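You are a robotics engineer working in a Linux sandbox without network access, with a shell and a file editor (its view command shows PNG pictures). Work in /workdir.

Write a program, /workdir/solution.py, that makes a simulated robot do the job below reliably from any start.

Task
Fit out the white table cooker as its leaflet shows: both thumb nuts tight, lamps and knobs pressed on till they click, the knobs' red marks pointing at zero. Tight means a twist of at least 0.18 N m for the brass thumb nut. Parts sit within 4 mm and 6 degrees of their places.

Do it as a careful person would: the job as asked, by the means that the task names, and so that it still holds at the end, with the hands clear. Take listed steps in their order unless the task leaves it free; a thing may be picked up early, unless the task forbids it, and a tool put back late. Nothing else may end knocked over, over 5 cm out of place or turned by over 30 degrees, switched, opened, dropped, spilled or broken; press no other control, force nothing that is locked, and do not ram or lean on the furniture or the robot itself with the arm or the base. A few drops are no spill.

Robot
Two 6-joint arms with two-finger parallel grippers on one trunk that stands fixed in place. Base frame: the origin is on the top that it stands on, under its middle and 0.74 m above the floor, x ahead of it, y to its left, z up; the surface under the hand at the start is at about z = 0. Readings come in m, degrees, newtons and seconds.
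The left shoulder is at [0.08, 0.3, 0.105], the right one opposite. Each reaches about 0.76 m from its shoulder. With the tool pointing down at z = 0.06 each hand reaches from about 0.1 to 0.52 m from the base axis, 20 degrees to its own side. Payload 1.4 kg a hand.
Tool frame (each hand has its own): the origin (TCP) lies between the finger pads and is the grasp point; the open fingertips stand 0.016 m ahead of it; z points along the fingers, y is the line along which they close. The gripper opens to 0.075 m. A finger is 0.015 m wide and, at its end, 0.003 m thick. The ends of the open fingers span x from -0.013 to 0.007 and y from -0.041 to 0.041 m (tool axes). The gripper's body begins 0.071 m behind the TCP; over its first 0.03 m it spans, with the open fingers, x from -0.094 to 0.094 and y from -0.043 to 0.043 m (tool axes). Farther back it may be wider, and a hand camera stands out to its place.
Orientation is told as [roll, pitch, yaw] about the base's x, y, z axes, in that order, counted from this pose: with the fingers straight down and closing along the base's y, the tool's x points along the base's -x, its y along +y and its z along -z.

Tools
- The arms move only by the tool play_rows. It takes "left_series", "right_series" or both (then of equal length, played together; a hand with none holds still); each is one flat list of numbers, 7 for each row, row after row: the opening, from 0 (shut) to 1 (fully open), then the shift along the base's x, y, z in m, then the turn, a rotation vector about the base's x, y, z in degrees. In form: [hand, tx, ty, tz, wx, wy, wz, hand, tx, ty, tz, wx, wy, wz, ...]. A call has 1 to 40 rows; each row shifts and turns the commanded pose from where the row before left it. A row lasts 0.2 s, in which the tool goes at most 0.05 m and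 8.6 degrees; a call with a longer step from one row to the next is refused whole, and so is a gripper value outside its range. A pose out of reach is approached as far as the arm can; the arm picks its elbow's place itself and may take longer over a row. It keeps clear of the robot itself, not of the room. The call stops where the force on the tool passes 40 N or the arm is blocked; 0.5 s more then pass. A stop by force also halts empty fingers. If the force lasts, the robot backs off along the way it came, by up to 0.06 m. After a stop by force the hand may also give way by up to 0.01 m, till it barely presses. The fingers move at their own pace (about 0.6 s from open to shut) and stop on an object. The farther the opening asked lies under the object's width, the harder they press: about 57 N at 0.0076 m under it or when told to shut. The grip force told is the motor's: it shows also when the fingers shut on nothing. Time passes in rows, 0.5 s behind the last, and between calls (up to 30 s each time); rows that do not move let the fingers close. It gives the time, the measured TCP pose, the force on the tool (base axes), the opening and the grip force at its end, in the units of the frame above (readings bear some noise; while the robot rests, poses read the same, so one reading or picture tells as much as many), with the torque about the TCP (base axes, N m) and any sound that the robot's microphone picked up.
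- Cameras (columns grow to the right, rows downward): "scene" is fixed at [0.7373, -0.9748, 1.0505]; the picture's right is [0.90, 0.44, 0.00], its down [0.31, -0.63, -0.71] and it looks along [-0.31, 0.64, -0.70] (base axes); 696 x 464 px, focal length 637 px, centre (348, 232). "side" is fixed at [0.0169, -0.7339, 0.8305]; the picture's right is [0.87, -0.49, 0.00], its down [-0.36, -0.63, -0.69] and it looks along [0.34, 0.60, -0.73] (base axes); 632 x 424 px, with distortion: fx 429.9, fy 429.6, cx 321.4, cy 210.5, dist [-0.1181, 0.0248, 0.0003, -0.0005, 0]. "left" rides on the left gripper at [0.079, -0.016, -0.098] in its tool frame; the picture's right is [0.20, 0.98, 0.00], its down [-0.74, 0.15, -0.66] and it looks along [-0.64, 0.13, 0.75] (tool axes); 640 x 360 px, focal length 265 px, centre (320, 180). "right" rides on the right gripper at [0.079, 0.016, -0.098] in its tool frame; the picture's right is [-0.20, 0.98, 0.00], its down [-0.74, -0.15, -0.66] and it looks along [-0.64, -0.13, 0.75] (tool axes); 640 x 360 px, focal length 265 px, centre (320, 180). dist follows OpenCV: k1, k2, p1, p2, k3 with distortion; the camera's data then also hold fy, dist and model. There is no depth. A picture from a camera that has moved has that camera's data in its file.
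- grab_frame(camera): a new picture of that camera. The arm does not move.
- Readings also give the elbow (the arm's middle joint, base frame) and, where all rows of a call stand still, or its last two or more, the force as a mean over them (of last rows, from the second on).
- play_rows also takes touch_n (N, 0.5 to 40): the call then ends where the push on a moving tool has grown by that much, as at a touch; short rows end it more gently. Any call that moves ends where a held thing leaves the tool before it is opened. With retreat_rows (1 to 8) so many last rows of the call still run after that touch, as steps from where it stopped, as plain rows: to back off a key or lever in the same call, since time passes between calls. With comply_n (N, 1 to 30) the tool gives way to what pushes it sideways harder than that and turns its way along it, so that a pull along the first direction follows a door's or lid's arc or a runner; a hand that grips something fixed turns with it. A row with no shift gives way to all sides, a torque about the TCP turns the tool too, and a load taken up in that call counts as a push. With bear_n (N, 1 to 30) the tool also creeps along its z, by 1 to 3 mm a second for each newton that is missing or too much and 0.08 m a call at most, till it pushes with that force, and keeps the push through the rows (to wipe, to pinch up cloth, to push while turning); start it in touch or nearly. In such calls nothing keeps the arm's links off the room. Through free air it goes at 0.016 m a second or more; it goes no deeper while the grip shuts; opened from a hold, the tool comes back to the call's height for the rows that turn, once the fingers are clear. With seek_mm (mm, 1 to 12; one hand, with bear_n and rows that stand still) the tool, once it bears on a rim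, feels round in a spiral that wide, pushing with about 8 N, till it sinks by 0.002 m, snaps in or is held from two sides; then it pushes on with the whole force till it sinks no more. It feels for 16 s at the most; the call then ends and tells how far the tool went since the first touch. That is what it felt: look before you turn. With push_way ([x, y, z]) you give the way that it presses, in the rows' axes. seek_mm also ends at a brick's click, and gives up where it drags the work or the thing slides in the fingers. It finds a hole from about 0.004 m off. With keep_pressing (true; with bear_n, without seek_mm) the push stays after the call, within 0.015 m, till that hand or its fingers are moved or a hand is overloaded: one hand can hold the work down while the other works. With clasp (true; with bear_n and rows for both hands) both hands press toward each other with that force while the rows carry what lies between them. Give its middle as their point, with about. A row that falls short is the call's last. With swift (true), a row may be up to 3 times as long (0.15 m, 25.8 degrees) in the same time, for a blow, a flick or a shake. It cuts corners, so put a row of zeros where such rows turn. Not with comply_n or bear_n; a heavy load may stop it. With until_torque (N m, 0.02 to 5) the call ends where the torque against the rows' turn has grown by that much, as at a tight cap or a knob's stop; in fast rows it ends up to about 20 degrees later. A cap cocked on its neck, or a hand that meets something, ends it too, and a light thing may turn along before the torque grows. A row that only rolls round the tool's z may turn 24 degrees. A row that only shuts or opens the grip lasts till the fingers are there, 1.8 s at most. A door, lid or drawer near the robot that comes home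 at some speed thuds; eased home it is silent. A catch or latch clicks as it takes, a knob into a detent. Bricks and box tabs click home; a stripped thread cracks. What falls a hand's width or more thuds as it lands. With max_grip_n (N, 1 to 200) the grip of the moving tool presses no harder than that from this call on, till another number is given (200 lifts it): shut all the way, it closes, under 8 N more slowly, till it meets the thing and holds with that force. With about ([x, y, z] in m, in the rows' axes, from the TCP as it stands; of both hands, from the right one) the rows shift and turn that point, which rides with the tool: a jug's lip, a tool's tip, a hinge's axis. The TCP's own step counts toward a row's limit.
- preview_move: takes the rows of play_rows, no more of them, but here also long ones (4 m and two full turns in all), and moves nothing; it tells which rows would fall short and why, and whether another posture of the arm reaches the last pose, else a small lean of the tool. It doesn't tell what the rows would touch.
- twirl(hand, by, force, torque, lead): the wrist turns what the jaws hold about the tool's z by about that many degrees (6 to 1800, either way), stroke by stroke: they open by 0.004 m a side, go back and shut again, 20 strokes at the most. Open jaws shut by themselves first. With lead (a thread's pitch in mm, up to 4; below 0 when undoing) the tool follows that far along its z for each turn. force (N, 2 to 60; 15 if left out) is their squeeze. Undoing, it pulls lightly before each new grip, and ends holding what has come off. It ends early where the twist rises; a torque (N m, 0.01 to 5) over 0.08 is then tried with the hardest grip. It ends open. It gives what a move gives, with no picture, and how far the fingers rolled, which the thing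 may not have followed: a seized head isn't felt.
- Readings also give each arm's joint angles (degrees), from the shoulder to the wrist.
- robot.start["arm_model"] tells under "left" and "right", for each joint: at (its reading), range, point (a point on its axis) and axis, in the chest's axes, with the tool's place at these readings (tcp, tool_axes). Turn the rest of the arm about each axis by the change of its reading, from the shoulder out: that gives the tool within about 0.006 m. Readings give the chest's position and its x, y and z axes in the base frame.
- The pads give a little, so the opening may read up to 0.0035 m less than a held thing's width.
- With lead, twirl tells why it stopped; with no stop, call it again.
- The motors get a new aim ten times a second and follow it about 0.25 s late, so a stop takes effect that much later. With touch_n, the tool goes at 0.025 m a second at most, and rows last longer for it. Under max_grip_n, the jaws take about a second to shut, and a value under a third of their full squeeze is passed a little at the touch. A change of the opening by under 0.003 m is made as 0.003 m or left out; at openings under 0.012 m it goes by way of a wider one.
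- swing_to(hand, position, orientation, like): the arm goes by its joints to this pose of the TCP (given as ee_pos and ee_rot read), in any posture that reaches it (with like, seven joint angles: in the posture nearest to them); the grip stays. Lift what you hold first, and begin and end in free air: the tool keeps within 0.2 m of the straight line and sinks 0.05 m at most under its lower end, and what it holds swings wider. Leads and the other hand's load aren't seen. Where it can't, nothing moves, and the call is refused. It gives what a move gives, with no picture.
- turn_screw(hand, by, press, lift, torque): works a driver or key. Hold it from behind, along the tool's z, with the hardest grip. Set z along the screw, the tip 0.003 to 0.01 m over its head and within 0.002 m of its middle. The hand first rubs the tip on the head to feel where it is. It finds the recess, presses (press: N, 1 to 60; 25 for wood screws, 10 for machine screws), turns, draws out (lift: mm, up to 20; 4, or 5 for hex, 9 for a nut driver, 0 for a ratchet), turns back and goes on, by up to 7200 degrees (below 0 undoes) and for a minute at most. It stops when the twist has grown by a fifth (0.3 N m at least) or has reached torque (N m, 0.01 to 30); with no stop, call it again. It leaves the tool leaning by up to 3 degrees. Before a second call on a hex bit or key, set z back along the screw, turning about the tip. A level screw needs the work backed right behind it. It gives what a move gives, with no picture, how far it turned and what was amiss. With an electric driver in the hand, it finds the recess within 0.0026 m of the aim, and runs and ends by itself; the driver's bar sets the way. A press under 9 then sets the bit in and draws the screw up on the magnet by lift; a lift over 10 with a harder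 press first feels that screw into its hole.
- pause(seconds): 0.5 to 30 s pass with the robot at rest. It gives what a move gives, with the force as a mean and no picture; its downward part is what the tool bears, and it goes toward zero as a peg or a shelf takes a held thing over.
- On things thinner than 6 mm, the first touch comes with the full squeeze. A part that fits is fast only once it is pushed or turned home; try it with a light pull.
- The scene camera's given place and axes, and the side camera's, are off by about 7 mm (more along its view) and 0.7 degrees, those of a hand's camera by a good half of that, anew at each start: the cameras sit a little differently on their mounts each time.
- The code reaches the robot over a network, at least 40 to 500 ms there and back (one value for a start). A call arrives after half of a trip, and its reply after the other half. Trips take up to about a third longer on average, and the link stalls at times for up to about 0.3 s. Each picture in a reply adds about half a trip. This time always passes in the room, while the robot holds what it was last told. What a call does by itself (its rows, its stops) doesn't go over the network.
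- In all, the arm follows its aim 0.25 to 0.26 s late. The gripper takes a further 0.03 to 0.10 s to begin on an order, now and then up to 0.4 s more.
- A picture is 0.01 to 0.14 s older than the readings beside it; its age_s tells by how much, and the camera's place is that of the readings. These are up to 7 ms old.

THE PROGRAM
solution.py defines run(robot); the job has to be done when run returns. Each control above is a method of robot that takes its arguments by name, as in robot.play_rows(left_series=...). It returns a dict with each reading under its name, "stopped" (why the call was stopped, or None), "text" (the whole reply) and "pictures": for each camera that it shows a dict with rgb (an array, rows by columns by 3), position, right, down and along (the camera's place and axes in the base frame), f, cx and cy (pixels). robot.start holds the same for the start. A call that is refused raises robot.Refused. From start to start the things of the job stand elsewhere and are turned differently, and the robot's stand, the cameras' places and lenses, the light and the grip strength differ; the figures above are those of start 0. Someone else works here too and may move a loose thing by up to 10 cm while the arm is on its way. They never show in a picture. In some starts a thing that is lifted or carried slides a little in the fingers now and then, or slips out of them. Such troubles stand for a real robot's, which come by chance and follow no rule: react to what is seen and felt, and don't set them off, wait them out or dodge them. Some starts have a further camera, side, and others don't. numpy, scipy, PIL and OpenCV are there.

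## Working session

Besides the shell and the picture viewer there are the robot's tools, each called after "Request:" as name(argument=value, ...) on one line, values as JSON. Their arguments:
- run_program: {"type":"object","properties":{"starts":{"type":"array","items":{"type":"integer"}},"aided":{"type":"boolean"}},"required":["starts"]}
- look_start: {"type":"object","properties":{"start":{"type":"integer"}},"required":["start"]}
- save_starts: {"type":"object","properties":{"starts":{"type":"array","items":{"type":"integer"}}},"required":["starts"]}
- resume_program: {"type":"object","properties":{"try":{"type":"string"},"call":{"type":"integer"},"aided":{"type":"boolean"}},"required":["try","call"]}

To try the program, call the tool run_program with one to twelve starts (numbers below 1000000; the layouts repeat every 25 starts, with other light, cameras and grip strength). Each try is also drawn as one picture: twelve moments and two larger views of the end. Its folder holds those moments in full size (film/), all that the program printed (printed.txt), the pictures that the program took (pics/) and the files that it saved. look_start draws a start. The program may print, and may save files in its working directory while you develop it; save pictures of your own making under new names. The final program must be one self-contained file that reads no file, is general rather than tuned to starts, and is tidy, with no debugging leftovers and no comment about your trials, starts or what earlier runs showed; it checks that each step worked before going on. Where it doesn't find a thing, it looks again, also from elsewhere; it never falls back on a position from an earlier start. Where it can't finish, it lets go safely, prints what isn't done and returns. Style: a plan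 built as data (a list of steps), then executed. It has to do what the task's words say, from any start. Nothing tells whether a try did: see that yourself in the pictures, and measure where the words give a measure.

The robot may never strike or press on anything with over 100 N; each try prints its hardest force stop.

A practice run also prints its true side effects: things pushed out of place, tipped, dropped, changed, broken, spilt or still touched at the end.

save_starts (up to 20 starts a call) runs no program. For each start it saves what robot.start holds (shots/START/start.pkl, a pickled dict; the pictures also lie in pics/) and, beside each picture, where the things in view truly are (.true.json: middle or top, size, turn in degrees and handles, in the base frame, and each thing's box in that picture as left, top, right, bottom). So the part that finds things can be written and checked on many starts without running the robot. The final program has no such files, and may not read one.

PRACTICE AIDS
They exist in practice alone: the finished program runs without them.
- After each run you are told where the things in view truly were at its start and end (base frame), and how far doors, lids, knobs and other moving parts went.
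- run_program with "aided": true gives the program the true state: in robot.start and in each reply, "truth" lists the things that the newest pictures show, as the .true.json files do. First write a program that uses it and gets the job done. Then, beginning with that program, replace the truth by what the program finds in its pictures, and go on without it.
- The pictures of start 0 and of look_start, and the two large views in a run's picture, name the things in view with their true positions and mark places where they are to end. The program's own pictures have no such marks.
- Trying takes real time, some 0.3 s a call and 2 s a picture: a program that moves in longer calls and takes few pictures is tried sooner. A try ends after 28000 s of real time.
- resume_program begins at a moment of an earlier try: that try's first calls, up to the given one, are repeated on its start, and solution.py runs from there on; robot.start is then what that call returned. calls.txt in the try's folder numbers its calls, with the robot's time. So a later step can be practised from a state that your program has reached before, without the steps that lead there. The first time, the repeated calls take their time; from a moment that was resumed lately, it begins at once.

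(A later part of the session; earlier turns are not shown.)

```bash
cd /workdir; cat src/e_vision.py
```

```text
# ------------------------------------------------------------------------------------------------
# Pictures, and fitting shapes to their edges
# ------------------------------------------------------------------------------------------------

def contrast_table():
    """For each pair of paints: the colour direction that tells them apart, the step along it, its certainty."""
    spread = [np.outer(c, c) * shade ** 2 + np.eye(3) * ((tint * c.mean()) ** 2 + 16)
              for c, shade, tint in zip(COLOUR, SHADE, 0.075 + 0.3 * WARMTH)]
    count = len(COLOUR)
    direction, step, sure = np.zeros((count, count, 3)), np.zeros((count, count)), np.zeros((count, count))
    for a, b in itertools.product(range(count), repeat=2):
        change = COLOUR[b] - COLOUR[a]
        best = np.linalg.solve(spread[a] + spread[b], change)
        sure[a, b] = math.sqrt(best @ change)
        direction[a, b] = unit(best if sure[a, b] > 1 else np.ones(3))
        step[a, b] = direction[a, b] @ change if sure[a, b] > 1 else 45
    return direction, step, sure


def tones(rgb):
    """Log brightness, warmth and greenness of colours."""
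    r, g, b = np.moveaxis(np.log(rgb + np.float32(12)), -1, 0)
    return np.stack([(r + g + b) / 3, r - b, g - (r + b) / 2], -1)


TONE_LOW, TONE_STEP, TONE_COUNT = np.array([2.5, -1.4, -0.7]), np.array([0.1, 0.025, 0.0125]), np.array([32, 144, 112])


def likelihood_table():
    """Log likelihood of each tone under each paint, with long tails and a floor."""
    grid = TONE_LOW + (np.indices(TONE_COUNT).reshape(3, -1).T + 0.5) * TONE_STEP
    table = []
    for usual, spread, warming in zip(tones(COLOUR), np.c_[SHADE, WARMTH, GREENNESS], WARMING):
        off = grid - usual
        off[:, 2] -= off[:, 1] * usual[2] * usual[1] / (usual[1] ** 2 + 0.1)
        off[:, 1] -= warming * off[:, 0]
        density = (1 + np.sum((off / spread) ** 2, 1) / 8) ** -5.5 / spread.prod()
        table.append(np.log(density + 0.6).astype(np.float32))
    table[PAINT["room"]] = np.max([table[PAINT[name]] for name in ("room", "table", "board", "edge")], 0)
    return np.array(table)


DIRECTION, STEP, SURE = contrast_table()
LIKELY = likelihood_table()
CREASED = [PAINT[name] for name in ("white", "yellow", "ceramic", "brass")]
MIRRORS = [PAINT[name] for name in ("steel", "shine", "wall", "mirror")]


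def camera_frame(picture):
    axes = Rotation.from_matrix(np.c_[picture["right"], picture["down"], picture["along"]])
    return frame(axes.as_matrix(), picture["position"])


class View:
    """A hand camera's picture with the posture in which it was taken."""

    def __init__(self, arm, picture, way, width):
        self.arm, self.way, self.width = arm, way.copy(), width
        self.q = arm.solve(camera_frame(picture) @ inv(arm.mount_drawn))
        self.image = cv2.GaussianBlur(np.ascontiguousarray(picture["rgb"], np.uint8), (0, 0), 0.6)
        self.size = np.array(self.image.shape[1::-1])
        self.focal, self.centre = picture["f"], np.array([picture["cx"], picture["cy"]]) - 0.5
        self.refresh()

    def refresh(self):
        """Takes over the arm's present calibration and masks the gripper."""
        self.tool = self.arm.tool(self.q, self.way)
        self.frame = self.tool @ self.arm.mount
        self.eye = self.frame[:3, 3]
        mask = np.zeros(self.image.shape[:2], np.uint8)
        for solid in gripper_solids(self.arm.side, self.width):
            corners = self.project(apply(self.tool, np.vstack([solid.low, solid.high])))
            cv2.fillConvexPoly(mask, cv2.convexHull(np.round(corners).clip(-3000, 3000).astype(np.int32)), 1)
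        self.gripper = mask > 0
        self.blocked = cv2.dilate(mask, np.ones((7, 7), np.uint8)) > 0

    def project(self, X):
        local = (X - self.eye) @ self.frame[:3, :3]
        return local[..., :2] / np.maximum(local[..., 2:], 0.005) * self.focal + self.centre

    def rays(self, uv):
        return unit(np.concatenate([(uv - self.centre) / self.focal, uv[..., :1] * 0 + 1], -1) @ self.frame[:3, :3].T)

    def inside(self, uv, border=3):
        return np.all((uv >= border) & (uv < self.size - 1 - border), -1)

    def shows(self, uv, border=3):
        """Which places lie in the picture and clear of the gripper."""
        at = np.round(uv).clip(0, self.size - 1).astype(int)
        return self.inside(uv, border) & ~self.blocked[at[..., 1], at[..., 0]]

    def colours(self, uv):
        flat = uv.reshape(-1, 2).astype(np.float32)
        padded = np.resize(flat, (len(flat) // 1024 + 1, 1024, 2))
        found = cv2.remap(self.image, padded, None, cv2.INTER_LINEAR, borderMode=cv2.BORDER_REPLICATE)
        return found.reshape(-1, 3)[:len(flat)].reshape(uv.shape[:-1] + (3,)) * self.arm.white


def bare_table(view, rays):
    """Stands in for the surroundings where nothing is known of them."""
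    return np.full(len(rays), FAR), np.full(len(rays), PAINT["table"])


class Edges:
    """The edge samples of a shape in one view, each matched with the picture's nearest fitting edge."""

    def __init__(self, view, shape, T, around=bare_table, masked=True):
        self.view = view
        uv = view.project(apply(T, shape.points))
        k, cross, inner, outer = shape.outline(apply(inv(T), view.eye), view.shows(uv) if masked else view.inside(uv))
        X = apply(T, shape.points[k])
        cross = cross @ T[:3, :3].T
        distance = np.linalg.norm(X - view.eye, axis=1)
        depth, paint = around(view, unit(X - view.eye + cross * 0.7 * MM))
        outer = np.where(outer < 0, paint, outer)
        weight = np.where(inner == outer, 0.4 * np.isin(inner, CREASED), np.where(SURE[inner, outer] > 1, 1.0, 0.2))
        weight[np.isin(inner, MIRRORS)] *= 0.3
        use = (depth > distance - 2.5 * MM) & (weight > 0)
        self.index, self.inner, self.outer, self.trust = k[use], inner[use], outer[use], weight[use]
        self.points, self.tangents, self.cross = shape.points[self.index], shape.tangents[self.index], cross[use]

    def match(self, T, reach):
        """Searches up to reach pixels across each sample."""
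        view, X = self.view, apply(T, self.points)
        uv = view.project(X)
        along = unit(view.project(X + self.tangents @ T[:3, :3].T * 1e-4) - uv)
        normal = along[:, ::-1] * [-1, 1]
        normal *= np.sign(np.sum(normal * (view.project(X + self.cross * 1e-4) - uv), 1))[:, None]
        offsets = np.arange(-reach - 1, reach + 1.01, 0.5)
        line = uv[:, None] + offsets[:, None] * normal[:, None]
        profile = view.colours(line + np.array([-1.0, 0, 1])[:, None, None, None] * along[:, None]).mean(0)
        profile = np.einsum("nsc,nc->ns", profile, DIRECTION[self.inner, self.outer])
        slope = profile[:, 2:] - profile[:, :-2]
        slope = np.where(SURE[self.inner, self.outer][:, None] > 1, slope, np.abs(slope))
        enough = np.clip(0.13 * STEP[self.inner, self.outer], 4, 20)[:, None]
        before, here, after = slope[:, :-2], slope[:, 1:-1], slope[:, 2:]
        offsets = offsets[2:-2]
        merit = np.where((here >= before) & (here > after), np.minimum(here, enough + 0.3 * here), 0)
        j = (merit * np.exp(-0.5 * (offsets / reach) ** 2)).argmax(1)
        i = np.arange(len(j))
        a, b, c = before[i, j], here[i, j], after[i, j]
        offset = offsets[j] + (0.25 * (a - c) / np.minimum(a - 2 * b + c, -1e-6)).clip(-0.5, 0.5)
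        self.normal, self.target = normal, uv + offset[:, None] * normal
        self.weight = self.trust * np.clip(merit[i, j] / enough[:, 0], 0, 1) ** 2

    def misfit(self, T):
        """Pixels between samples and their matches, and their change with a step of the pose."""
        view, X = self.view, apply(T, self.points)
        uv = view.project(X)
        depth = (X - view.eye) @ view.frame[:3, 2]
        pull = np.c_[self.normal * view.focal, -np.sum(self.normal * (uv - view.centre), 1)]
        pull = pull @ view.frame[:3, :3].T / depth[:, None]
        return np.sum((uv - self.target) * self.normal, 1), np.c_[pull, np.cross(X - T[:3, 3], pull)]


class Fit:
    """A shape's pose fitted to views; support is the share of its edges that the pictures bear out."""

    def __init__(self, shape, T, views, firmness, reaches, around=bare_table, prior=None, masked=True):
        prior = T if prior is None else prior
        drawn_at = None
        for reach in reaches:
            if drawn_at is None or np.any(np.abs(gap(T, drawn_at)) > np.repeat([1.5 * MM, 3 * DEG], 3)):
                self.edges = [Edges(view, shape, T, around, masked) for view in views]
                self.edges, drawn_at = [e for e in self.edges if len(e.points) > 3], T
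            for e in self.edges:
                e.match(T, reach)
            for _ in range(3):
                H, g = np.zeros((6, 6)), np.zeros(6)
                for e in self.edges:
                    misfit, slopes = e.misfit(T)
                    weight = e.weight / (1 + (misfit / max(reach / 3, 0.8)) ** 2) ** 2 / max(1, reach / 3) ** 2
                    H += slopes.T @ (slopes * weight[:, None])
                    g += slopes.T @ (weight * misfit)
                T = moved(T, -np.linalg.solve(H + firmness, g + firmness @ gap(T, prior)))
        self.pose, self.information = T, H
        self.count = sum(e.trust.sum() for e in self.edges)
        borne = sum(np.sum(e.weight * np.exp(-0.5 * e.misfit(T)[0] ** 2)) for e in self.edges)
        self.support = borne / (self.count + 1e-9)


def sighting(view, shape, T, doubt, reaches, guess=np.zeros(6), **options):
    """Where the camera truly was, told by a shape at the known pose T: frame, information and the fit."""
    lever = np.eye(6)
    lever[:3, 3:] = np.cross(np.eye(3), T[:3, 3] - view.eye).T
    back = np.linalg.inv(lever)
    fit = Fit(shape, moved(T, -lever @ guess), [view], back.T @ np.linalg.inv(doubt) @ back, reaches, prior=T, **options)
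    return T @ inv(fit.pose) @ view.frame, lever.T @ fit.information @ lever / 0.8 ** 2, fit
```

```bash
cd /workdir; cat src/f_world.py
```

```text
# ------------------------------------------------------------------------------------------------
# What is known of the bench
# ------------------------------------------------------------------------------------------------

class Thing:
    def __init__(self, kind, pose):
        self.kind, self.pose = kind, pose
        self.slot = None

    @property
    def middle(self):
        return apply(self.pose, self.kind.shape.middle)

    def cast(self, eye, rays):
        return self.kind.shape.cast(apply(inv(self.pose), eye), rays @ self.pose[:3, :3])[:2]

    def met_by(self, eye, rays):
        """Indices of the rays that come near it."""
        to = self.middle - eye
        inside = to @ to - self.kind.shape.reach ** 2
        return np.arange(len(rays)) if inside < 0 else np.flatnonzero(rays @ to > math.sqrt(inside))


def cast_at(things, eye, rays):
    """Distance and paint of what each ray meets among these things."""
    depth, paint = np.full(len(rays), FAR), np.full(len(rays), PAINT["room"])
    for thing in things:
        k = thing.met_by(eye, rays)
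        if len(k):
            distance, colour = thing.cast(eye, rays[k])
            nearer = distance < depth[k]
            depth[k[nearer]], paint[k[nearer]] = distance[nearer], colour[nearer]
    return depth, paint


def among(things):
    """The surroundings, as Fit takes them."""
    return lambda view, rays: cast_at(things, view.eye, rays)


class Terrain:
    """Heights of things on a grid of millimetres, plain and with two margins."""

    CORNER, CELLS = np.array([-0.1, -0.72]), np.array([760, 1440])

    def __init__(self, things):
        self.top = np.full(self.CELLS, -0.3, np.float32)
        solids = [apply(thing.pose, np.vstack([s.low, s.high])) for thing in things for s in thing.kind.shape.solids]
        for corners in sorted(solids, key=lambda X: X[:, 2].max()):
            outline = cv2.convexHull(np.round((corners[:, 1::-1] - self.CORNER[::-1]) / MM * 8).astype(np.int32))
            cv2.fillConvexPoly(self.top, outline, float(corners[:, 2].max()), cv2.LINE_8, 3)
        self.near = cv2.dilate(self.top, np.ones((3, 3), np.uint8))
        self.wide = cv2.dilate(self.near, disc(4))
        self.under = cv2.erode(self.top, np.ones((9, 9), np.uint8))
        self.firm = np.maximum(cv2.dilate(self.under, np.ones((9, 9), np.uint8)), 0)

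    def cell(self, X):
        at = np.nan_to_num((X[..., :2] - self.CORNER) / MM + 0.5).astype(int).clip(0, self.CELLS - 1)
        return at[..., 0], at[..., 1]

    def height(self, X):
        return self.top[self.cell(X)]

    def ground(self, X):
        """Height of what would bear a thing there: pegs and thin walls do not count."""
        return self.firm[self.cell(X)]

    def float_of(self, kind, poses):
        """How far a thing would drop from each of these poses."""
        X = kind.feet @ np.swapaxes(poses[:, :3, :3], 1, 2) + poses[:, None, :3, 3]
        return (X[..., 2] - self.ground(X)).min(1)


def grid(centre, half, step, z=0.0):
    """Points over a rectangle, as an array of rows and columns."""
    axes = [np.linspace(c - h, c + h, int(2 * h / step) + 1) for c, h in zip(centre, half)]
    return np.stack(np.meshgrid(*axes, [z], indexing="ij"), -1)[:, :, 0]


def disc(radius):
    return cv2.getStructuringElement(cv2.MORPH_ELLIPSE, (2 * radius + 1,) * 2)


class Scene:
    """A view, and what the known things would show in it."""

    STEP = 3

    def __init__(self, view, things):
        self.view = view
        tone = ((tones(view.image * view.arm.white) - TONE_LOW) / TONE_STEP).astype(int).clip(0, TONE_COUNT - 1)
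        self.tone = np.ravel_multi_index(np.moveaxis(tone, -1, 0), TONE_COUNT).astype(np.int32)
        columns, rows = (np.arange(self.STEP // 2, n + self.STEP // 2, self.STEP) for n in view.size)
        self.rays = view.rays(np.stack(np.meshgrid(columns, rows), -1).astype(float)).reshape(-1, 3)
        self.grid = len(rows), len(columns)
        self.depth, self.paint = cast_at(things, view.eye, self.rays)

    def add(self, thing):
        depth, paint = cast_at([thing], self.view.eye, self.rays)
        nearer = depth < self.depth + 2 * MM
        self.depth[nearer], self.paint[nearer] = depth[nearer], paint[nearer]

    def look_up(self, X):
        """For points: whether they would show, the tone seen there and its likelihood without them."""
        view = self.view
        uv = np.round(view.project(X)).astype(int)
        u, v = uv[..., 0].clip(0, view.size[0] - 1), uv[..., 1].clip(0, view.size[1] - 1)
        cell = v // self.STEP * self.grid[1] + u // self.STEP
        sight = X - view.eye
        shown = (u == uv[..., 0]) & (v == uv[..., 1]) & ~view.blocked[v, u]
        shown &= np.einsum("...c,...c", sight, sight) < (self.depth[cell] + 4 * MM) ** 2
        tone = self.tone[v, u]
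        return shown, tone, LIKELY[self.paint[cell], tone]


def evidence(kind, poses, scenes, marks=False):
    """For an array of poses: how much better the thing, or its marks, explain the pictures; and its area in them."""
    points, normals, paints, areas = kind.marks if marks else kind.skin
    R = np.swapaxes(poses[:, :3, :3], 1, 2)
    X, N = points @ R + poses[:, None, :3, 3], normals @ R
    gain, area = np.zeros(len(poses)), np.zeros(len(poses))
    for scene in scenes:
        shown, tone, without = scene.look_up(X)
        if marks:
            without = LIKELY[kind.plain[:, None, None], tone].max(0) - 2
        facing = np.einsum("pnc,pc->pn", N, unit(scene.view.eye - X.mean(1))).clip(0) * areas * shown
        gain += np.sum(facing * (LIKELY[paints, tone] - without).clip(-6, 6), 1)
        area += facing.sum(1)
    return gain, area


def best_views(views, point, count, reach=0.0):
    """The views that show a point most closely."""
    shown = [v for v in views if (point - v.eye) @ v.frame[:3, 2] > 0.03 and norm(point - v.eye) < 0.4
             and (v.shows(v.project(point), 8) or reach > 0.05 and v.inside(v.project(point), -100))]
    return sorted(shown, key=lambda v: norm(point - v.eye))[:count]


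def guess_pose(kind, up, centre, radius, scenes, terrain, rng, yaw=math.pi, lift=0.0, uneven=False):
    """The likeliest resting pose near a place, on the terrain or at a given height, by ever closer random tries."""
    count = int(np.clip((1 if kind.spins and abs(up[2]) > 0.99 else 3) * 250 * radius / kind.shape.reach, 150, 1500))
    rolls = kind.is_round and not kind.spins and abs(up[2]) < 0.9
    limits = np.array([radius, radius, yaw, math.pi * rolls, 0, 0, 0])
    tries = np.r_[centre[:2], np.zeros(5)] + rng.uniform(-1, 1, (count, 7)) * limits
    spread = limits * [0.25, 0.25, 0.1, 0.1, 0, 0, 0]
    if uneven and lift:
        spread[4:] = 2 * DEG, 2 * DEG, 6 * MM
    elif uneven:
        spread[4:6] = 8 * DEG
        tries[:, 4:6] = rng.normal(0, 14 * DEG, (count, 2))
    for round_ in range(7 if uneven else 4):
        poses = kind.resting(up, tries[:, 2], tries[:, 3])
        middle = poses[:, :3, :3] @ kind.shape.middle + poses[:, :3, 3]
        poses[:, :3, :3] = about_axis(0, tries[:, 4]) @ about_axis(1, tries[:, 5]) @ poses[:, :3, :3]
        middle += np.c_[tries[:, :2], tries[:, 6] + (lift or terrain.ground(tries))]
        poses[:, :3, 3] = middle - poses[:, :3, :3] @ kind.shape.middle
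        if uneven and not lift:
            poses[:, 2, 3] -= terrain.float_of(kind, poses) + 0.5 * MM
        gain = evidence(kind, poses, scenes)[0]
        order = np.argsort(-gain)[:max(12 >> round_, 3)]
        kept = tries[order]
        noise = rng.normal(size=(70, 7)) * spread * (0.75 if uneven else 0.5) ** round_
        tries = np.vstack([kept, np.resize(kept, (70, 7)) + noise])
    return gain[order[0]], poses[order[0]]


def firm_at(kind, T, shift_sd, turn_sd):
    """Information matrix that holds the thing's middle, not its origin, within these deviations."""
    lever = np.eye(6)
    lever[:3, 3:] = np.cross(np.eye(3), T[:3, :3] @ kind.shape.middle).T
    return lever.T @ stiffness(shift_sd, turn_sd) @ lever


def laid_down(kind, T, terrain):
    """The resting pose next to T, how far T is turned and lifted from it, and whether the ground there is even."""
    up = T[2, :3]
    ups = [S[:3, :3] @ u for S in kind.same for u in kind.ups]
    if kind.is_round:
        ups = [np.r_[unit(up[:2] + 1e-9) * norm(u[:2]), u[2]] for u in ups]
    rest = max(ups, key=lambda u: u @ up)
    middle = apply(T, kind.shape.middle)
    R = swing(T[:3, :3] @ rest, EZ) @ T[:3, :3]
    level = frame(R, middle - R @ kind.shape.middle)
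    corners = apply(level, kind.shape.corners)
    drop = corners[:, 2].min() - terrain.ground(middle)
    return shift(z=-drop) @ level, angle_between(rest, up), drop, np.ptp(terrain.near[terrain.cell(corners)].clip(0)) < MM


def pin_down(kind, T, scenes, things, terrain):
    """Fits a thing's edges freely, and again at rest if it turns out to be so. Also tells how plausible that is."""
    around, views = among(things), [scene.view for scene in scenes]
    firmness = firm_at(kind, T, [4 * MM, 4 * MM, 2.5 * MM], [6 * DEG, 6 * DEG, 10 * DEG])
    fit = Fit(kind.shape, T, views, firmness, (8, 5, 3) if kind.shape.reach > 0.05 else (4, 3, 2), around)
    if len(kind.alike):
        poses = fit.pose @ kind.alike
        T = poses[evidence(kind, poses, scenes, marks=True)[0].argmax()]
        firmness = firm_at(kind, T, [4 * MM, 4 * MM, 2.5 * MM], [6 * DEG, 6 * DEG, 10 * DEG])
        fit = Fit(kind.shape, T, views, firmness, (5, 3, 2) if kind.shape.reach > 0.05 else (3, 2, 2), around)
    level, tilt, drop, even = laid_down(kind, fit.pose, terrain)
    if kind is not PANEL and (even or tilt < 14 * DEG) and abs(drop) < 4 * MM:
        firmness = firm_at(kind, level, [3 * MM, 3 * MM, 0.15 * MM], [0.1 * DEG, 0.1 * DEG, 8 * DEG])
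        at_rest = Fit(kind.shape, level, views, firmness, (3, 2), around)
        if at_rest.support > fit.support - (0.2 if even else 0.1):
            return at_rest, 1.0
    corners = apply(fit.pose, kind.shape.corners)
    sunk = (terrain.under[terrain.cell(corners)] - corners[:, 2]).max()
    afloat = (corners[:, 2] - terrain.wide[terrain.cell(corners)]).min() * (kind is not PANEL)
    return fit, (0.8 if even else 0.95) / (1 + (max(sunk - MM, afloat - MM, 0) / (4 * MM)) ** 2)


def borne_out(kind, fit, scenes):
    """How much a fitted thing explains of the pictures; 0 if they do not bear it out."""
    gain, area = (value[0] for value in evidence(kind, fit.pose[None], scenes))
    if TRACE > 1: print("   try", kind.name, (apply(fit.pose, kind.shape.middle) / MM).round(), fit.pose[2, :3].round(2), "gain %.0f mean %.2f support %.2f count %.0f" % (gain * 1e6, gain / (area + 1e-9), fit.support, fit.count))
    return gain * (0.6 + fit.support) if fit.support > 0.35 and gain > 0.8 * area and fit.count > 20 else 0.0


def identify(kinds, spot, scenes, things, terrain, rng):
    """The thing of one of these kinds that the pictures show at a spot, or None."""
    guesses = []
    for kind in kinds:
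        near = [scenes[view] for view in best_views(scenes, spot, 4, kind.shape.reach)]
        reach = kind.shape.reach
        step = reach < 0.05 and np.ptp(terrain.ground(grid(spot[:2], (reach, reach), reach / 4))) > 3 * MM
        for up, uneven in itertools.product(kind.ups, {False, step}):
            lift = 24 * MM * (kind is PANEL)
            guesses.append((*guess_pose(kind, up, spot, 0.75 * reach, near, terrain, rng, math.pi, lift, uneven), kind))
    guesses.sort(key=lambda guess: -guess[0])
    best, best_merit = None, 0.0
    for gain, T, kind in guesses[:6]:
        if gain <= 0 or gain < 0.6 * guesses[0][0]:
            break
        count = 8 if kind.shape.reach > 0.05 else 5
        close = [scenes[view] for view in best_views(scenes, apply(T, kind.shape.middle), count, kind.shape.reach)]
        fit, plausible = pin_down(kind, T, close, things, terrain)
        merit = plausible * borne_out(kind, fit, [scenes[view] for view in best_views(scenes, spot, 4, kind.shape.reach)])
        if merit > best_merit:
            best, best_merit = Thing(kind, fit.pose), merit
            best.support = fit.support
            if TRACE: best.mean = np.divide(*evidence(kind, fit.pose[None], close))[0]
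    return best


def strangeness(paints, spots, scenes):
    """For each paint and spot: how much better that paint there explains the pictures than the known things do."""
    total, count = np.zeros((len(paints),) + spots.shape[:-1]), np.zeros(spots.shape[:-1])
    for scene in scenes:
        shown, tone, without = scene.look_up(spots)
        distance = np.sum((spots[shown] - scene.view.eye) ** 2, -1)
        total[:, shown] += 0.05 / distance * (LIKELY[paints[:, None], tone[shown]] - without[shown]).clip(-4, 4)
        count[shown] += 0.05 / distance
    return total / (count + 0.7)


def search(wanted, views, things, centre, half):
    """Finds things of the wanted kinds where the pictures show something that is not yet explained."""
    rng = np.random.default_rng(len(views))
    terrain = Terrain(things)
    scenes = {view: Scene(view, things) for view in views}
    wanted, things, found = list(wanted), list(things), []
    floor = grid(centre, half, 3 * MM)
    on_bench = (np.abs(ndimage.maximum_filter(terrain.height(floor), 3)) < 0.08) & (floor[..., 0] > 0.115)
    floor[..., 2] = terrain.ground(floor)
    spots = np.stack([floor + [0, 0, 7 * MM], floor + [0, 0, 21 * MM]])
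    for big in (True, False):
        tried, misses, by_paint = ~on_bench, 0, None
        while misses < (4 if big else 12):
            kinds = [kind for kind in dict.fromkeys(wanted) if (kind.shape.reach > 0.05) == big]
            if not kinds:
                break
            if by_paint is None:
                paints = np.unique(np.concatenate([kind.skin[2] for kind in kinds]))
                by_paint = strangeness(paints, spots, scenes.values())
            strange = by_paint.max(0)
            strength = ndimage.uniform_filter(strange, (1, 15, 15) if big else (1, 3, 3))
            wide, close = (ndimage.uniform_filter(strange.clip(0), (1, n, n), mode="nearest") for n in (31, 19))
            sprawl = (1.6 * wide - 0.6 * close) * (not big)
            peak = np.unravel_index(np.argmax((strength - 2 * sprawl) * ~tried), strength.shape)
            if strength[peak] < 0.5 or tried[peak[1:]]:
                break
            window = ndimage.uniform_filter(by_paint[:, peak[0]], (1, 3, 3))[(slice(None), *peak[1:])]
            likely = [kind for kind in kinds if window[np.isin(paints, kind.skin[2])].max() > 0.4 * strength[peak]]
            thing = identify(likely, spots[peak], scenes, things, terrain, rng)
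            distance = np.linalg.norm(floor - floor[peak[1:]], axis=-1)
            tried |= distance < (40 if big else 9) * MM
            if TRACE > 1: print("peak", (spots[peak] / MM).round(), round(strength[peak], 1), thing and thing.kind.name)
            if thing:
                wanted.remove(thing.kind)
                things.append(thing)
                found.append(thing)
                by_paint = None
                for scene in scenes.values():
                    scene.add(thing)
            else:
                misses += 1
                tried |= distance < 12 * MM * sprawl[peak]
    return found
```

```bash
cd /workdir; cat src/g_hand.py src/h_survey.py
```

```text
# ------------------------------------------------------------------------------------------------
# Moving a hand
# ------------------------------------------------------------------------------------------------

class Trouble(Exception):
    """Something did not go as planned; what is known has been updated, and the step may be tried again."""


def gripper_points():
    """Points of the fingertips and of the rest of the hand; the last column tells with which finger they move."""
    tips, rest = [], []
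    for z in (16, 13, 10, 7, 3, -1, -5, -10, -18, -26, -34, -42, -50, -58, -66):
        front, back, thick, thin = (np.interp(-z, -FINGER[:, 0], FINGER[:, k]) for k in range(1, 5))
        for x in np.linspace(back, front, int((front - back) / (3.5 if z > -12 else 9)) + 2):
            for s, y in itertools.product((1, -1), (0, np.interp(x, (back, front), (thin, thick)) + 0.3)):
                (tips if z > -12 else rest).append((x, s * y, z, s))
    rest += [(x, y, -69, 0) for x in np.linspace(-94, 24, 12) for y in np.linspace(-44, 44, 9)]
    rest += [(79 + x, y, -98 + z, 0) for x in (-15, 0, 15) for y in (-31, -16, 0, 16, 31) for z in (-14, 14)]
    rest += [(-44 + 50 * math.cos(a), 50 * math.sin(a), z, 0) for a in np.arange(12) * 30 * DEG for z in (-100, -170)]
    return np.array(tips) * [MM, MM, MM, 1], np.array(rest) * [MM, MM, MM, 1]


TIP_POINTS, BODY_POINTS = gripper_points()


def headroom(points, tools, widths, terrain, layer):
    """For each tool frame, the least height of these points of the hand above a layer of the terrain."""
    X = points[:, :3] @ np.swapaxes(tools[:, :3, :3], 1, 2) + tools[:, None, :3, 3]
    X += points[:, 3:] * (tools[:, :3, 1] * np.reshape(widths, (-1, 1)) / 2)[:, None]
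    return (X[..., 2] - layer[terrain.cell(X)]).min(1)


class Hand:
    """Drives one arm in its joints, making up for their friction and their steady errors."""

    FRICTION = np.array([0.24, 0.62, 0.45, 0.36, 0.40, 0.38]) * DEG
    SPRINGS = np.array([80.0, 80, 80, 10, 10, 10])
    FULL_WIDTH = 75 * MM

    def __init__(self, robot, name):
        self.robot, self.name, self.side = robot, name, 1 if name == "left" else -1
        mount = inv(self.read_pose(robot.start)) @ camera_frame(robot.start["pictures"][name])
        self.arm = Arm([0.06, 0.3 * self.side, 0.105], mount)
        self.note(robot.start)
        self.sent, self.bias, self.way = self.q.copy(), np.zeros(6), np.zeros(6)
        self.opening, self.adrift = 1.0, True
        self.held = self.in_hand = None
        if TRACE: self.log = []

    def read_pose(self, reply):
        R = Rotation.from_euler("xyz", reply[self.name + "_ee_rot"], degrees=True).as_matrix()
        return frame(R @ DOWN, reply[self.name + "_ee_pos"])

    def note(self, reply):
        self.reply = reply
        self.q = self.arm.solve(self.read_pose(reply))
        self.width = reply[self.name + "_grip_width"]

    @property
    def tool(self):
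        return self.arm.tool(self.q, self.way)

    def view(self):
        picture = self.robot.grab_frame(camera=self.name)["pictures"][self.name]
        return View(self.arm, picture, self.way, self.width)

    def lose_track(self):
        """After a stop, the commanded pose is only known to be near the measured one."""
        self.sent, self.adrift = self.q + self.bias, True

    def regain_track(self):
        """In free air: commands the present pose outright, so that the commanded pose is known again."""
        T = self.arm.chain(self.q + self.bias)[0]
        angles = Rotation.from_matrix(T[:3, :3] @ DOWN).as_euler("xyz", degrees=True)
        try:
            self.sent = self.q + self.bias
            self.note(self.robot.swing_to(hand=self.name, position=T[:3, 3].tolist(), orientation=angles.tolist(),
                                          like=list(self.reply[self.name + "_joint angles"])))
        except self.robot.Refused:
            pass
        self.adrift = False

    def play(self, aims, **options):
        """Plays a row for each aim of the motors, and more where a step is too long."""
        frames = self.arm.chain(np.array([self.sent, *aims]))[0]
        rows = []
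        for step in map(gap, frames[1:], frames):
            parts = int(max(norm(step[:3]) / 0.048, norm(step[3:]) / (8.3 * DEG))) + 1
            rows += [[self.opening, *step[:3] / parts, *step[3:] / DEG / parts]] * parts
        if not np.isfinite(rows).all():
            raise Trouble("a pose is out of reach")
        for first in range(0, len(rows), 40):
            self.note(self.robot.play_rows(**{self.name + "_series": np.ravel(rows[first:first + 40]).tolist()},
                                           **options))
            if self.reply["stopped"]:
                self.lose_track()
                raise Trouble(f"the {self.name} arm was stopped: {self.reply['stopped']}")
        self.sent = aims[-1]

    def load(self, q, force, point=None):
        """How far the aims must lead the joints for the tool to exert a force at one of its points."""
        return force @ self.arm.jacobian(q, point)[:3] / self.SPRINGS

    def weight(self, q):
        if not self.held or not self.held.kind.mass:
            return 0
        return self.load(q, 9.81 * self.held.kind.mass * EZ, apply(self.in_hand, self.held.kind.shape.middle))

    def follow(self, path, pace=1.0, last=0.1, free=True):
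        """Runs along postures, easing in and out. In free air it learns from where it ends."""
        path = np.array([self.q, *path])
        frames = self.arm.chain(path)[0]
        steps = np.array(list(map(gap, frames[1:], frames))) if np.isfinite(path).all() else None
        if steps is None:
            raise Trouble("a pose is out of reach")
        sizes = np.maximum(np.linalg.norm(steps[:, :3], axis=1) / 0.036, np.linalg.norm(steps[:, 3:], axis=1) / 0.11)
        length = np.r_[0, np.cumsum(sizes + 1e-6)]
        marks, step = [length[-1]], last
        while marks[-1] > 0:
            marks.append(marks[-1] - step)
            step = min(pace, step + 0.25, 0.25 + 0.5 * marks[-1])
        aims, trailing = [], self.q
        for mark in marks[-2::-1]:
            q = np.array([np.interp(mark, length, column) for column in path.T])
            trailing = trailing.clip(q - 0.1 * DEG, q + 0.1 * DEG)
            sense = (q - trailing) / (0.1 * DEG)
            self.way = np.where(np.abs(sense) > 0.9, np.sign(sense), self.way)
            aims.append(q + sense * self.FRICTION + self.bias + self.weight(q))
        self.play(aims)
        miss = path[-1] - self.q
        if TRACE: self.log.append((path[-1].copy(), miss.copy(), self.bias.copy(), sense.copy(), free, last, path[-1] - path[0]))
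        if free:
            self.bias = (self.bias + miss - 0.65 * miss.clip(-0.35 * DEG, 0.35 * DEG)).clip(-2 * DEG, 2 * DEG)

    def line(self, start, end, count=8):
        """Postures along a straight line of the tool, without its start."""
        step = gap(end, start)
        return self.arm.posture(np.array([moved(start, step * (k + 1) / count) for k in range(count)]), self.way)

    def rise(self, start, height):
        """Postures straight up from a tool frame, as far as the joints allow."""
        path = self.line(start, shift(z=height) @ start)
        return path[:np.argmin(np.r_[room_in_joints(path) > 0.5 * DEG, False])]

    def clearance(self, tools, terrain, width=None):
        """Least height of the hand, and of what it holds, above the terrain with its wide margin."""
        points = [TIP_POINTS[::3], BODY_POINTS]
        if self.held:
            X = apply(self.in_hand, np.vstack([self.held.kind.skin[0], self.held.kind.shape.points[::8]]))
            points.append(np.c_[X, X[:, 0] * 0])
        return headroom(np.vstack(points), tools, width or max(self.width, self.opening * self.FULL_WIDTH), terrain,
                        terrain.wide)

    def arch(self, start, end, terrain, margin):
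        """Postures from one to another, with the shoulder leaning back as far as it takes to pass over things."""
        share = np.r_[0, np.linspace(0, 1, 12 + int(np.abs(end - start).max() / (4 * DEG))), 1]
        path = start + (end - start) * share[:, None]
        for _ in range(12):
            tools = self.arm.tool(path)
            short = (margin - self.clearance(tools, terrain))[1:-1].clip(0, 0.03)
            if short.max() < 2 * MM:
                return path
            lever = np.linalg.norm(tools[1:-1, :2, 3] - self.arm.shoulder[:2], axis=1)
            back = ndimage.maximum_filter1d(short / np.maximum(lever, 0.2), 5)
            path[1:-1, 1] -= np.maximum(back, ndimage.uniform_filter1d(back, 7))
        return None

    def travel(self, goal, terrain, drop=0.0, margin=12 * MM, **options):
        """Goes up clear of things, over them, and straight down by drop to a tool frame."""
        here = self.tool
        low = margin - self.clearance(here[None], terrain)[0]
        if self.adrift:
            if low > 0:
                self.follow(self.rise(here, low + 5 * MM))
            self.regain_track()
            here, low = self.tool, 0
        up = self.rise(here, low + 3 * MM) if low > 0 else np.zeros((0, 6))
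        end = self.arm.posture(goal, self.way)
        drop = max(drop, margin + 3 * MM - self.clearance(goal[None], terrain)[0])
        down = np.vstack([self.rise(goal, drop)[::-1], end]) if drop > 0 else end[None]
        start = up[-1] if len(up) else self.q
        over = self.arch(start, down[0], terrain, margin)
        if over is None:
            halves = [self.arch(a, b, terrain, margin) for a, b in ((start, self.ready()), (self.ready(), down[0]))]
            if any(half is None for half in halves):
                raise Trouble("there is no free way for the arm")
            over = np.vstack(halves)
        self.follow(np.vstack([up, over, down]), **options)

    def ready(self, heading=0.0):
        return np.array([heading * self.side, 8, 0, -10, 0, 0]) * DEG

    def set_opening(self, width, **options):
        self.opening = float(np.clip(width / self.FULL_WIDTH, 0, 1))
        self.play([self.sent], **options)

    def push(self, force, point=None, rows=3):
        """Leans on what the tool touches with a force, built up over some rows."""
        aim = self.q + self.bias + self.weight(self.q) + self.load(self.q, force, point)
        self.play([self.sent + (aim - self.sent) * (k + 1) / rows for k in range(rows)])

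    def viewpoints(self, points, count, terrain, taken=(), nearest=0.13, margin=25 * MM, variety=0.0):
        """Tool frames from which these points are best told apart in depth, given the views already taken."""
        rng = np.random.default_rng(len(taken) + count)
        n, mount = 2500, self.arm.mount
        tools = np.tile(np.eye(4), (n, 1, 1))
        tools[:, :3, :3] = (Rotation.from_rotvec(rng.normal(0, 0.3, (n, 3)) * [1, 1, 0]).as_matrix()
                            @ about_axis(2, rng.uniform(-math.pi, math.pi, n)) @ DOWN)
        sight = unit(np.c_[rng.uniform(-0.4, 0.4, n), rng.uniform(-0.35, -0.1, n), np.ones(n)])
        seen = apply(mount, sight * rng.uniform(nearest, nearest + 0.1, (n, 1)))
        tools[:, :3, 3] = points[rng.integers(len(points), size=n)] - np.einsum("nij,nj->ni", tools[:, :3, :3], seen)
        tools = tools[room_in_joints(self.arm.posture(tools)) > 3 * DEG][:500]
        tools = tools[self.clearance(tools, terrain, self.FULL_WIDTH) > margin][:250]
        cameras = np.array([view.frame for view in taken] + list(tools @ mount)).reshape(-1, 4, 4)
        sight = points - cameras[:, None, :3, 3]
        local = sight @ cameras[:, :3, :3]
        u, v = (local[..., k] / np.maximum(local[..., 2], 1e-3) for k in (0, 1))
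        shown = (np.abs(u) < 1.05) & (v > -0.55) & (v < np.where(np.abs(u) < 0.75, 0.08, 0.5))
        rays = unit(sight)
        for back in (8, 16, 28, 45):
            X = points - rays * back * MM
            shown &= X[..., 2] > terrain.height(X)
        weight = shown * np.abs(rays[..., 2]) / np.maximum(np.sum(sight ** 2, -1), nearest ** 2) ** 1.5 * 0.2 ** 3
        gain = weight[..., None, None] * (np.eye(3) - rays[..., :, None] * rays[..., None, :])
        known, gain = gain[:len(taken)].sum(0) + 0.08 * np.eye(3), gain[len(taken):]
        postures, chosen = self.arm.posture(tools), []
        for _ in range(min(count, len(tools))):
            before = np.array([self.q] + [view.q for view in taken] + list(postures[chosen]))
            novelty = np.linalg.norm((postures[:, None] - before) * [0.5, 0.5, 0.5, 1, 2, 0.4], axis=2).min(1)
            chosen.append(np.argmax(np.log(np.linalg.det(known + gain)).mean(1) + variety * novelty))
            known = known + gain[chosen[-1]]
        chosen.sort(key=lambda k: postures[k, 5] * np.sign(-self.q[5]))
        return list(tools[chosen])


# ------------------------------------------------------------------------------------------------
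# Getting to know the arms and the bench
# ------------------------------------------------------------------------------------------------

class Calibration:
    """Learns an arm's errors from its camera's views of the pan and of its own fingers."""

    def __init__(self, arm):
        self.arm, self.sightings, self.mounts = arm, {}, {}

    def balance_on_fingers(self, view):
        core = cv2.erode(view.gripper.astype(np.uint8), disc(10)) > 0
        white = 1 / np.maximum(view.image[core].mean(0), 1)
        self.arm.white = (white / white.mean()).astype(np.float32)

    def balance_on_pan(self, pan):
        floor = apply(pan, grid((0, 0), (0.12, 0.18), 0.01, 8 * MM).reshape(-1, 3))
        seen = np.vstack([view.colours(uv[view.shows(uv)]) for view in self.sightings for uv in [view.project(floor)]])
        self.arm.white = (self.arm.white * COLOUR[PAINT["floor"]] / np.median(seen, 0)).astype(np.float32)

    def find_pan(self, view, centre):
        """The pan's frame as this view shows it before any calibration, or None."""
        self.balance_on_fingers(view)
        scene, rng = Scene(view, []), np.random.default_rng(0)
        firmness = stiffness(15 * MM, 4 * DEG)
        best = None
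        for attempt in range(30):
            if attempt % 10 == 0:
                guess = guess_pose(PAN, EZ, centre, 0.12, [scene], None, rng, 0.35, 5 * MM, True)[1]
            start = moved(guess, rng.normal(0, 1, 6) * np.repeat([5 * MM, 1.5 * DEG], 3) * (attempt % 10 > 0))
            fit = Fit(PAN.shape, start, [view], firmness, (16, 12, 8, 5, 3, 2, 2))
            if fit.count > 150 and (best is None or fit.support > best.support):
                best = fit
            if best and best.support > 0.72:
                break
        if TRACE: print("find_pan", attempt, best and (round(best.support, 2), round(best.count), best.pose[:3, 3]))
        return best.pose if best and best.support > 0.6 else None

    def add(self, view, pan, seen_at=None):
        """Takes in a view if it shows enough of the pan; seen_at is where the pan was found in it."""
        view.refresh()
        slopes = self.arm.camera_slopes(view.q, view.way)[1]
        doubt = slopes @ self.arm.doubt @ slopes.T + np.linalg.inv(stiffness(0.5 * MM, 0.15 * DEG))
        blur = view.focal * (math.sqrt(np.trace(doubt[:3, :3])) / 0.15 + math.sqrt(np.trace(doubt[3:, 3:])))
        guess = np.zeros(6)
        if seen_at is not None:
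            guess, blur = gap(pan @ inv(seen_at) @ view.frame, view.frame), 4
        rng = np.random.default_rng(0)
        for attempt in range(20 if blur > 8 else 3):
            reaches = [r for r in (20, 16, 12, 8, 5, 3, 2, 2) if r < max(1.5 * blur, 5.5) + 5 * attempt]
            seen, information, fit = sighting(view, PAN.shape, pan, doubt, reaches, guess)
            if fit.count < 60:
                break
            if fit.support > 0.65:
                self.sightings[view] = view.q, view.way, seen, information
                self.arm.calibrate(self.sightings.values(), self.mounts.values())
                break
            guess = rng.multivariate_normal(np.zeros(6), 0.4 * doubt)
        if TRACE and fit.count > 60 and fit.support < 0.65: print("  sighting", attempt, round(blur), round(fit.count), round(fit.support, 2))

    def add_fingers(self, view):
        """Ties the camera to the fingers, where they stand out against what lies behind them."""
        view.refresh()
        solids = gripper_solids(self.arm.side, view.width)
        fingers = Shape(solids[1:4] + solids[7:10])
        axes = np.kron(np.eye(2), view.tool[:3, :3])
        doubt = axes @ self.arm.doubt[Arm.MOUNT, Arm.MOUNT] @ axes.T + np.linalg.inv(stiffness(0.3 * MM, 0.1 * DEG))
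        seen, information, fit = sighting(view, fingers, view.tool, doubt, (6, 4, 3, 2), around=among([]), masked=False)
        if TRACE > 1: print("  fingers", round(view.width, 3), round(fit.count), round(fit.support, 2), (gap(inv(view.tool) @ seen, self.arm.mount) / ([MM] * 3 + [DEG] * 3)).round(2))
        if fit.support > 0.3:
            self.mounts[view] = inv(view.tool) @ seen, axes.T @ information @ axes / 25

    def finish(self, views, pan):
        self.balance_on_pan(pan)
        for view in views:
            self.add(view, pan)
        for view in list(self.sightings)[:6]:
            self.add_fingers(view)
        self.arm.calibrate(self.sightings.values(), self.mounts.values())
        for view in views:
            view.refresh()


def find_front_edge(views, pan):
    """The bench, from how far beyond the pan its wood reaches."""
    spots = apply(pan, grid((0.35, 0), (0.2, 0.45), 4 * MM))
    woody = np.zeros(len(spots))
    for view in views:
        uv = view.project(spots)
        shown = view.shows(uv) & (np.abs((spots - pan[:3, 3]) @ pan[:3, 1]) > 0.21)
        woody += np.sum(shown * np.sign(tones(view.colours(uv))[..., 1] - 0.2), 1)
    guess = shift(spots[np.cumsum(woody).argmax(), spots.shape[1] // 2, 0], pan[1, 3])
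    firmness = stiffness([20 * MM, 0.1 * MM, 0.1 * MM], [0.01 * DEG, 0.01 * DEG, 3 * DEG])
    return Fit(BENCH.shape, guess, views, firmness, (24, 16, 8, 4, 3), among([Thing(PAN, pan)])).pose


def find_board(kind, views, things, centre):
    """A board's frame near a place, from where the wood gets lighter across its outline; or None."""
    long, wide, top = kind.shape.solids[0].high.max(0)
    span, step = 40, 2 * MM
    spots = grid(centre, np.array([long, wide]) + (span + 12) * step, step, top)
    slopes = []
    for view in views:
        uv = view.project(spots)
        tone = tones(view.colours(uv))
        woody = ndimage.minimum_filter(view.shows(uv) & (tone[..., 1] > 0.15), 3)
        slopes.append(np.stack(np.gradient(tone[..., 0]), -1).clip(-0.1, 0.1) * woody[..., None])
    slope = np.sum(slopes, 0) / (np.count_nonzero(slopes, 0) + 1)
    along = np.linspace(-1, 1, 50)
    outline = np.vstack([np.c_[np.roll([along * 0 + s, along], k, 0).T * [long, wide], np.tile(-s * np.eye(2)[k], (50, 1))]
                         for k in (0, 1) for s in (1, -1)])
    guesses = []
    for yaw in np.arange(-10, 10.1, 0.5) * DEG:
        R = about_axis(2, yaw)[:2, :2]
        cells = np.round(outline[:, :2] @ R.T / step + np.array(slope.shape[:2]) / 2 - span).astype(int).clip(0)
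        score = sum(slope[i:i + 2 * span, j:j + 2 * span] @ inward for (i, j), inward in
                    zip(np.minimum(cells, np.array(slope.shape[:2]) - 2 * span), outline[:, 2:] @ R.T))
        at = centre[:2] + (np.array(np.unravel_index(score.argmax(), score.shape)) - span) * step
        guesses.append((score.max(), shift(*at) @ turn(EZ, yaw)))
    guess = max(guesses, key=lambda g: g[0])[1]
    firmness = stiffness([3 * MM, 3 * MM, 0.1 * MM], [0.02 * DEG, 0.02 * DEG, DEG])
    fit = Fit(kind.shape, guess, views, firmness, (6, 4, 3, 2), among(things))
    if TRACE: print("board", kind.name, round(fit.support, 2), guess[:3, 3], fit.pose[:3, 3], round(yaw_of(fit.pose) / DEG, 1))
    return fit.pose if fit.support > 0.3 else None
```

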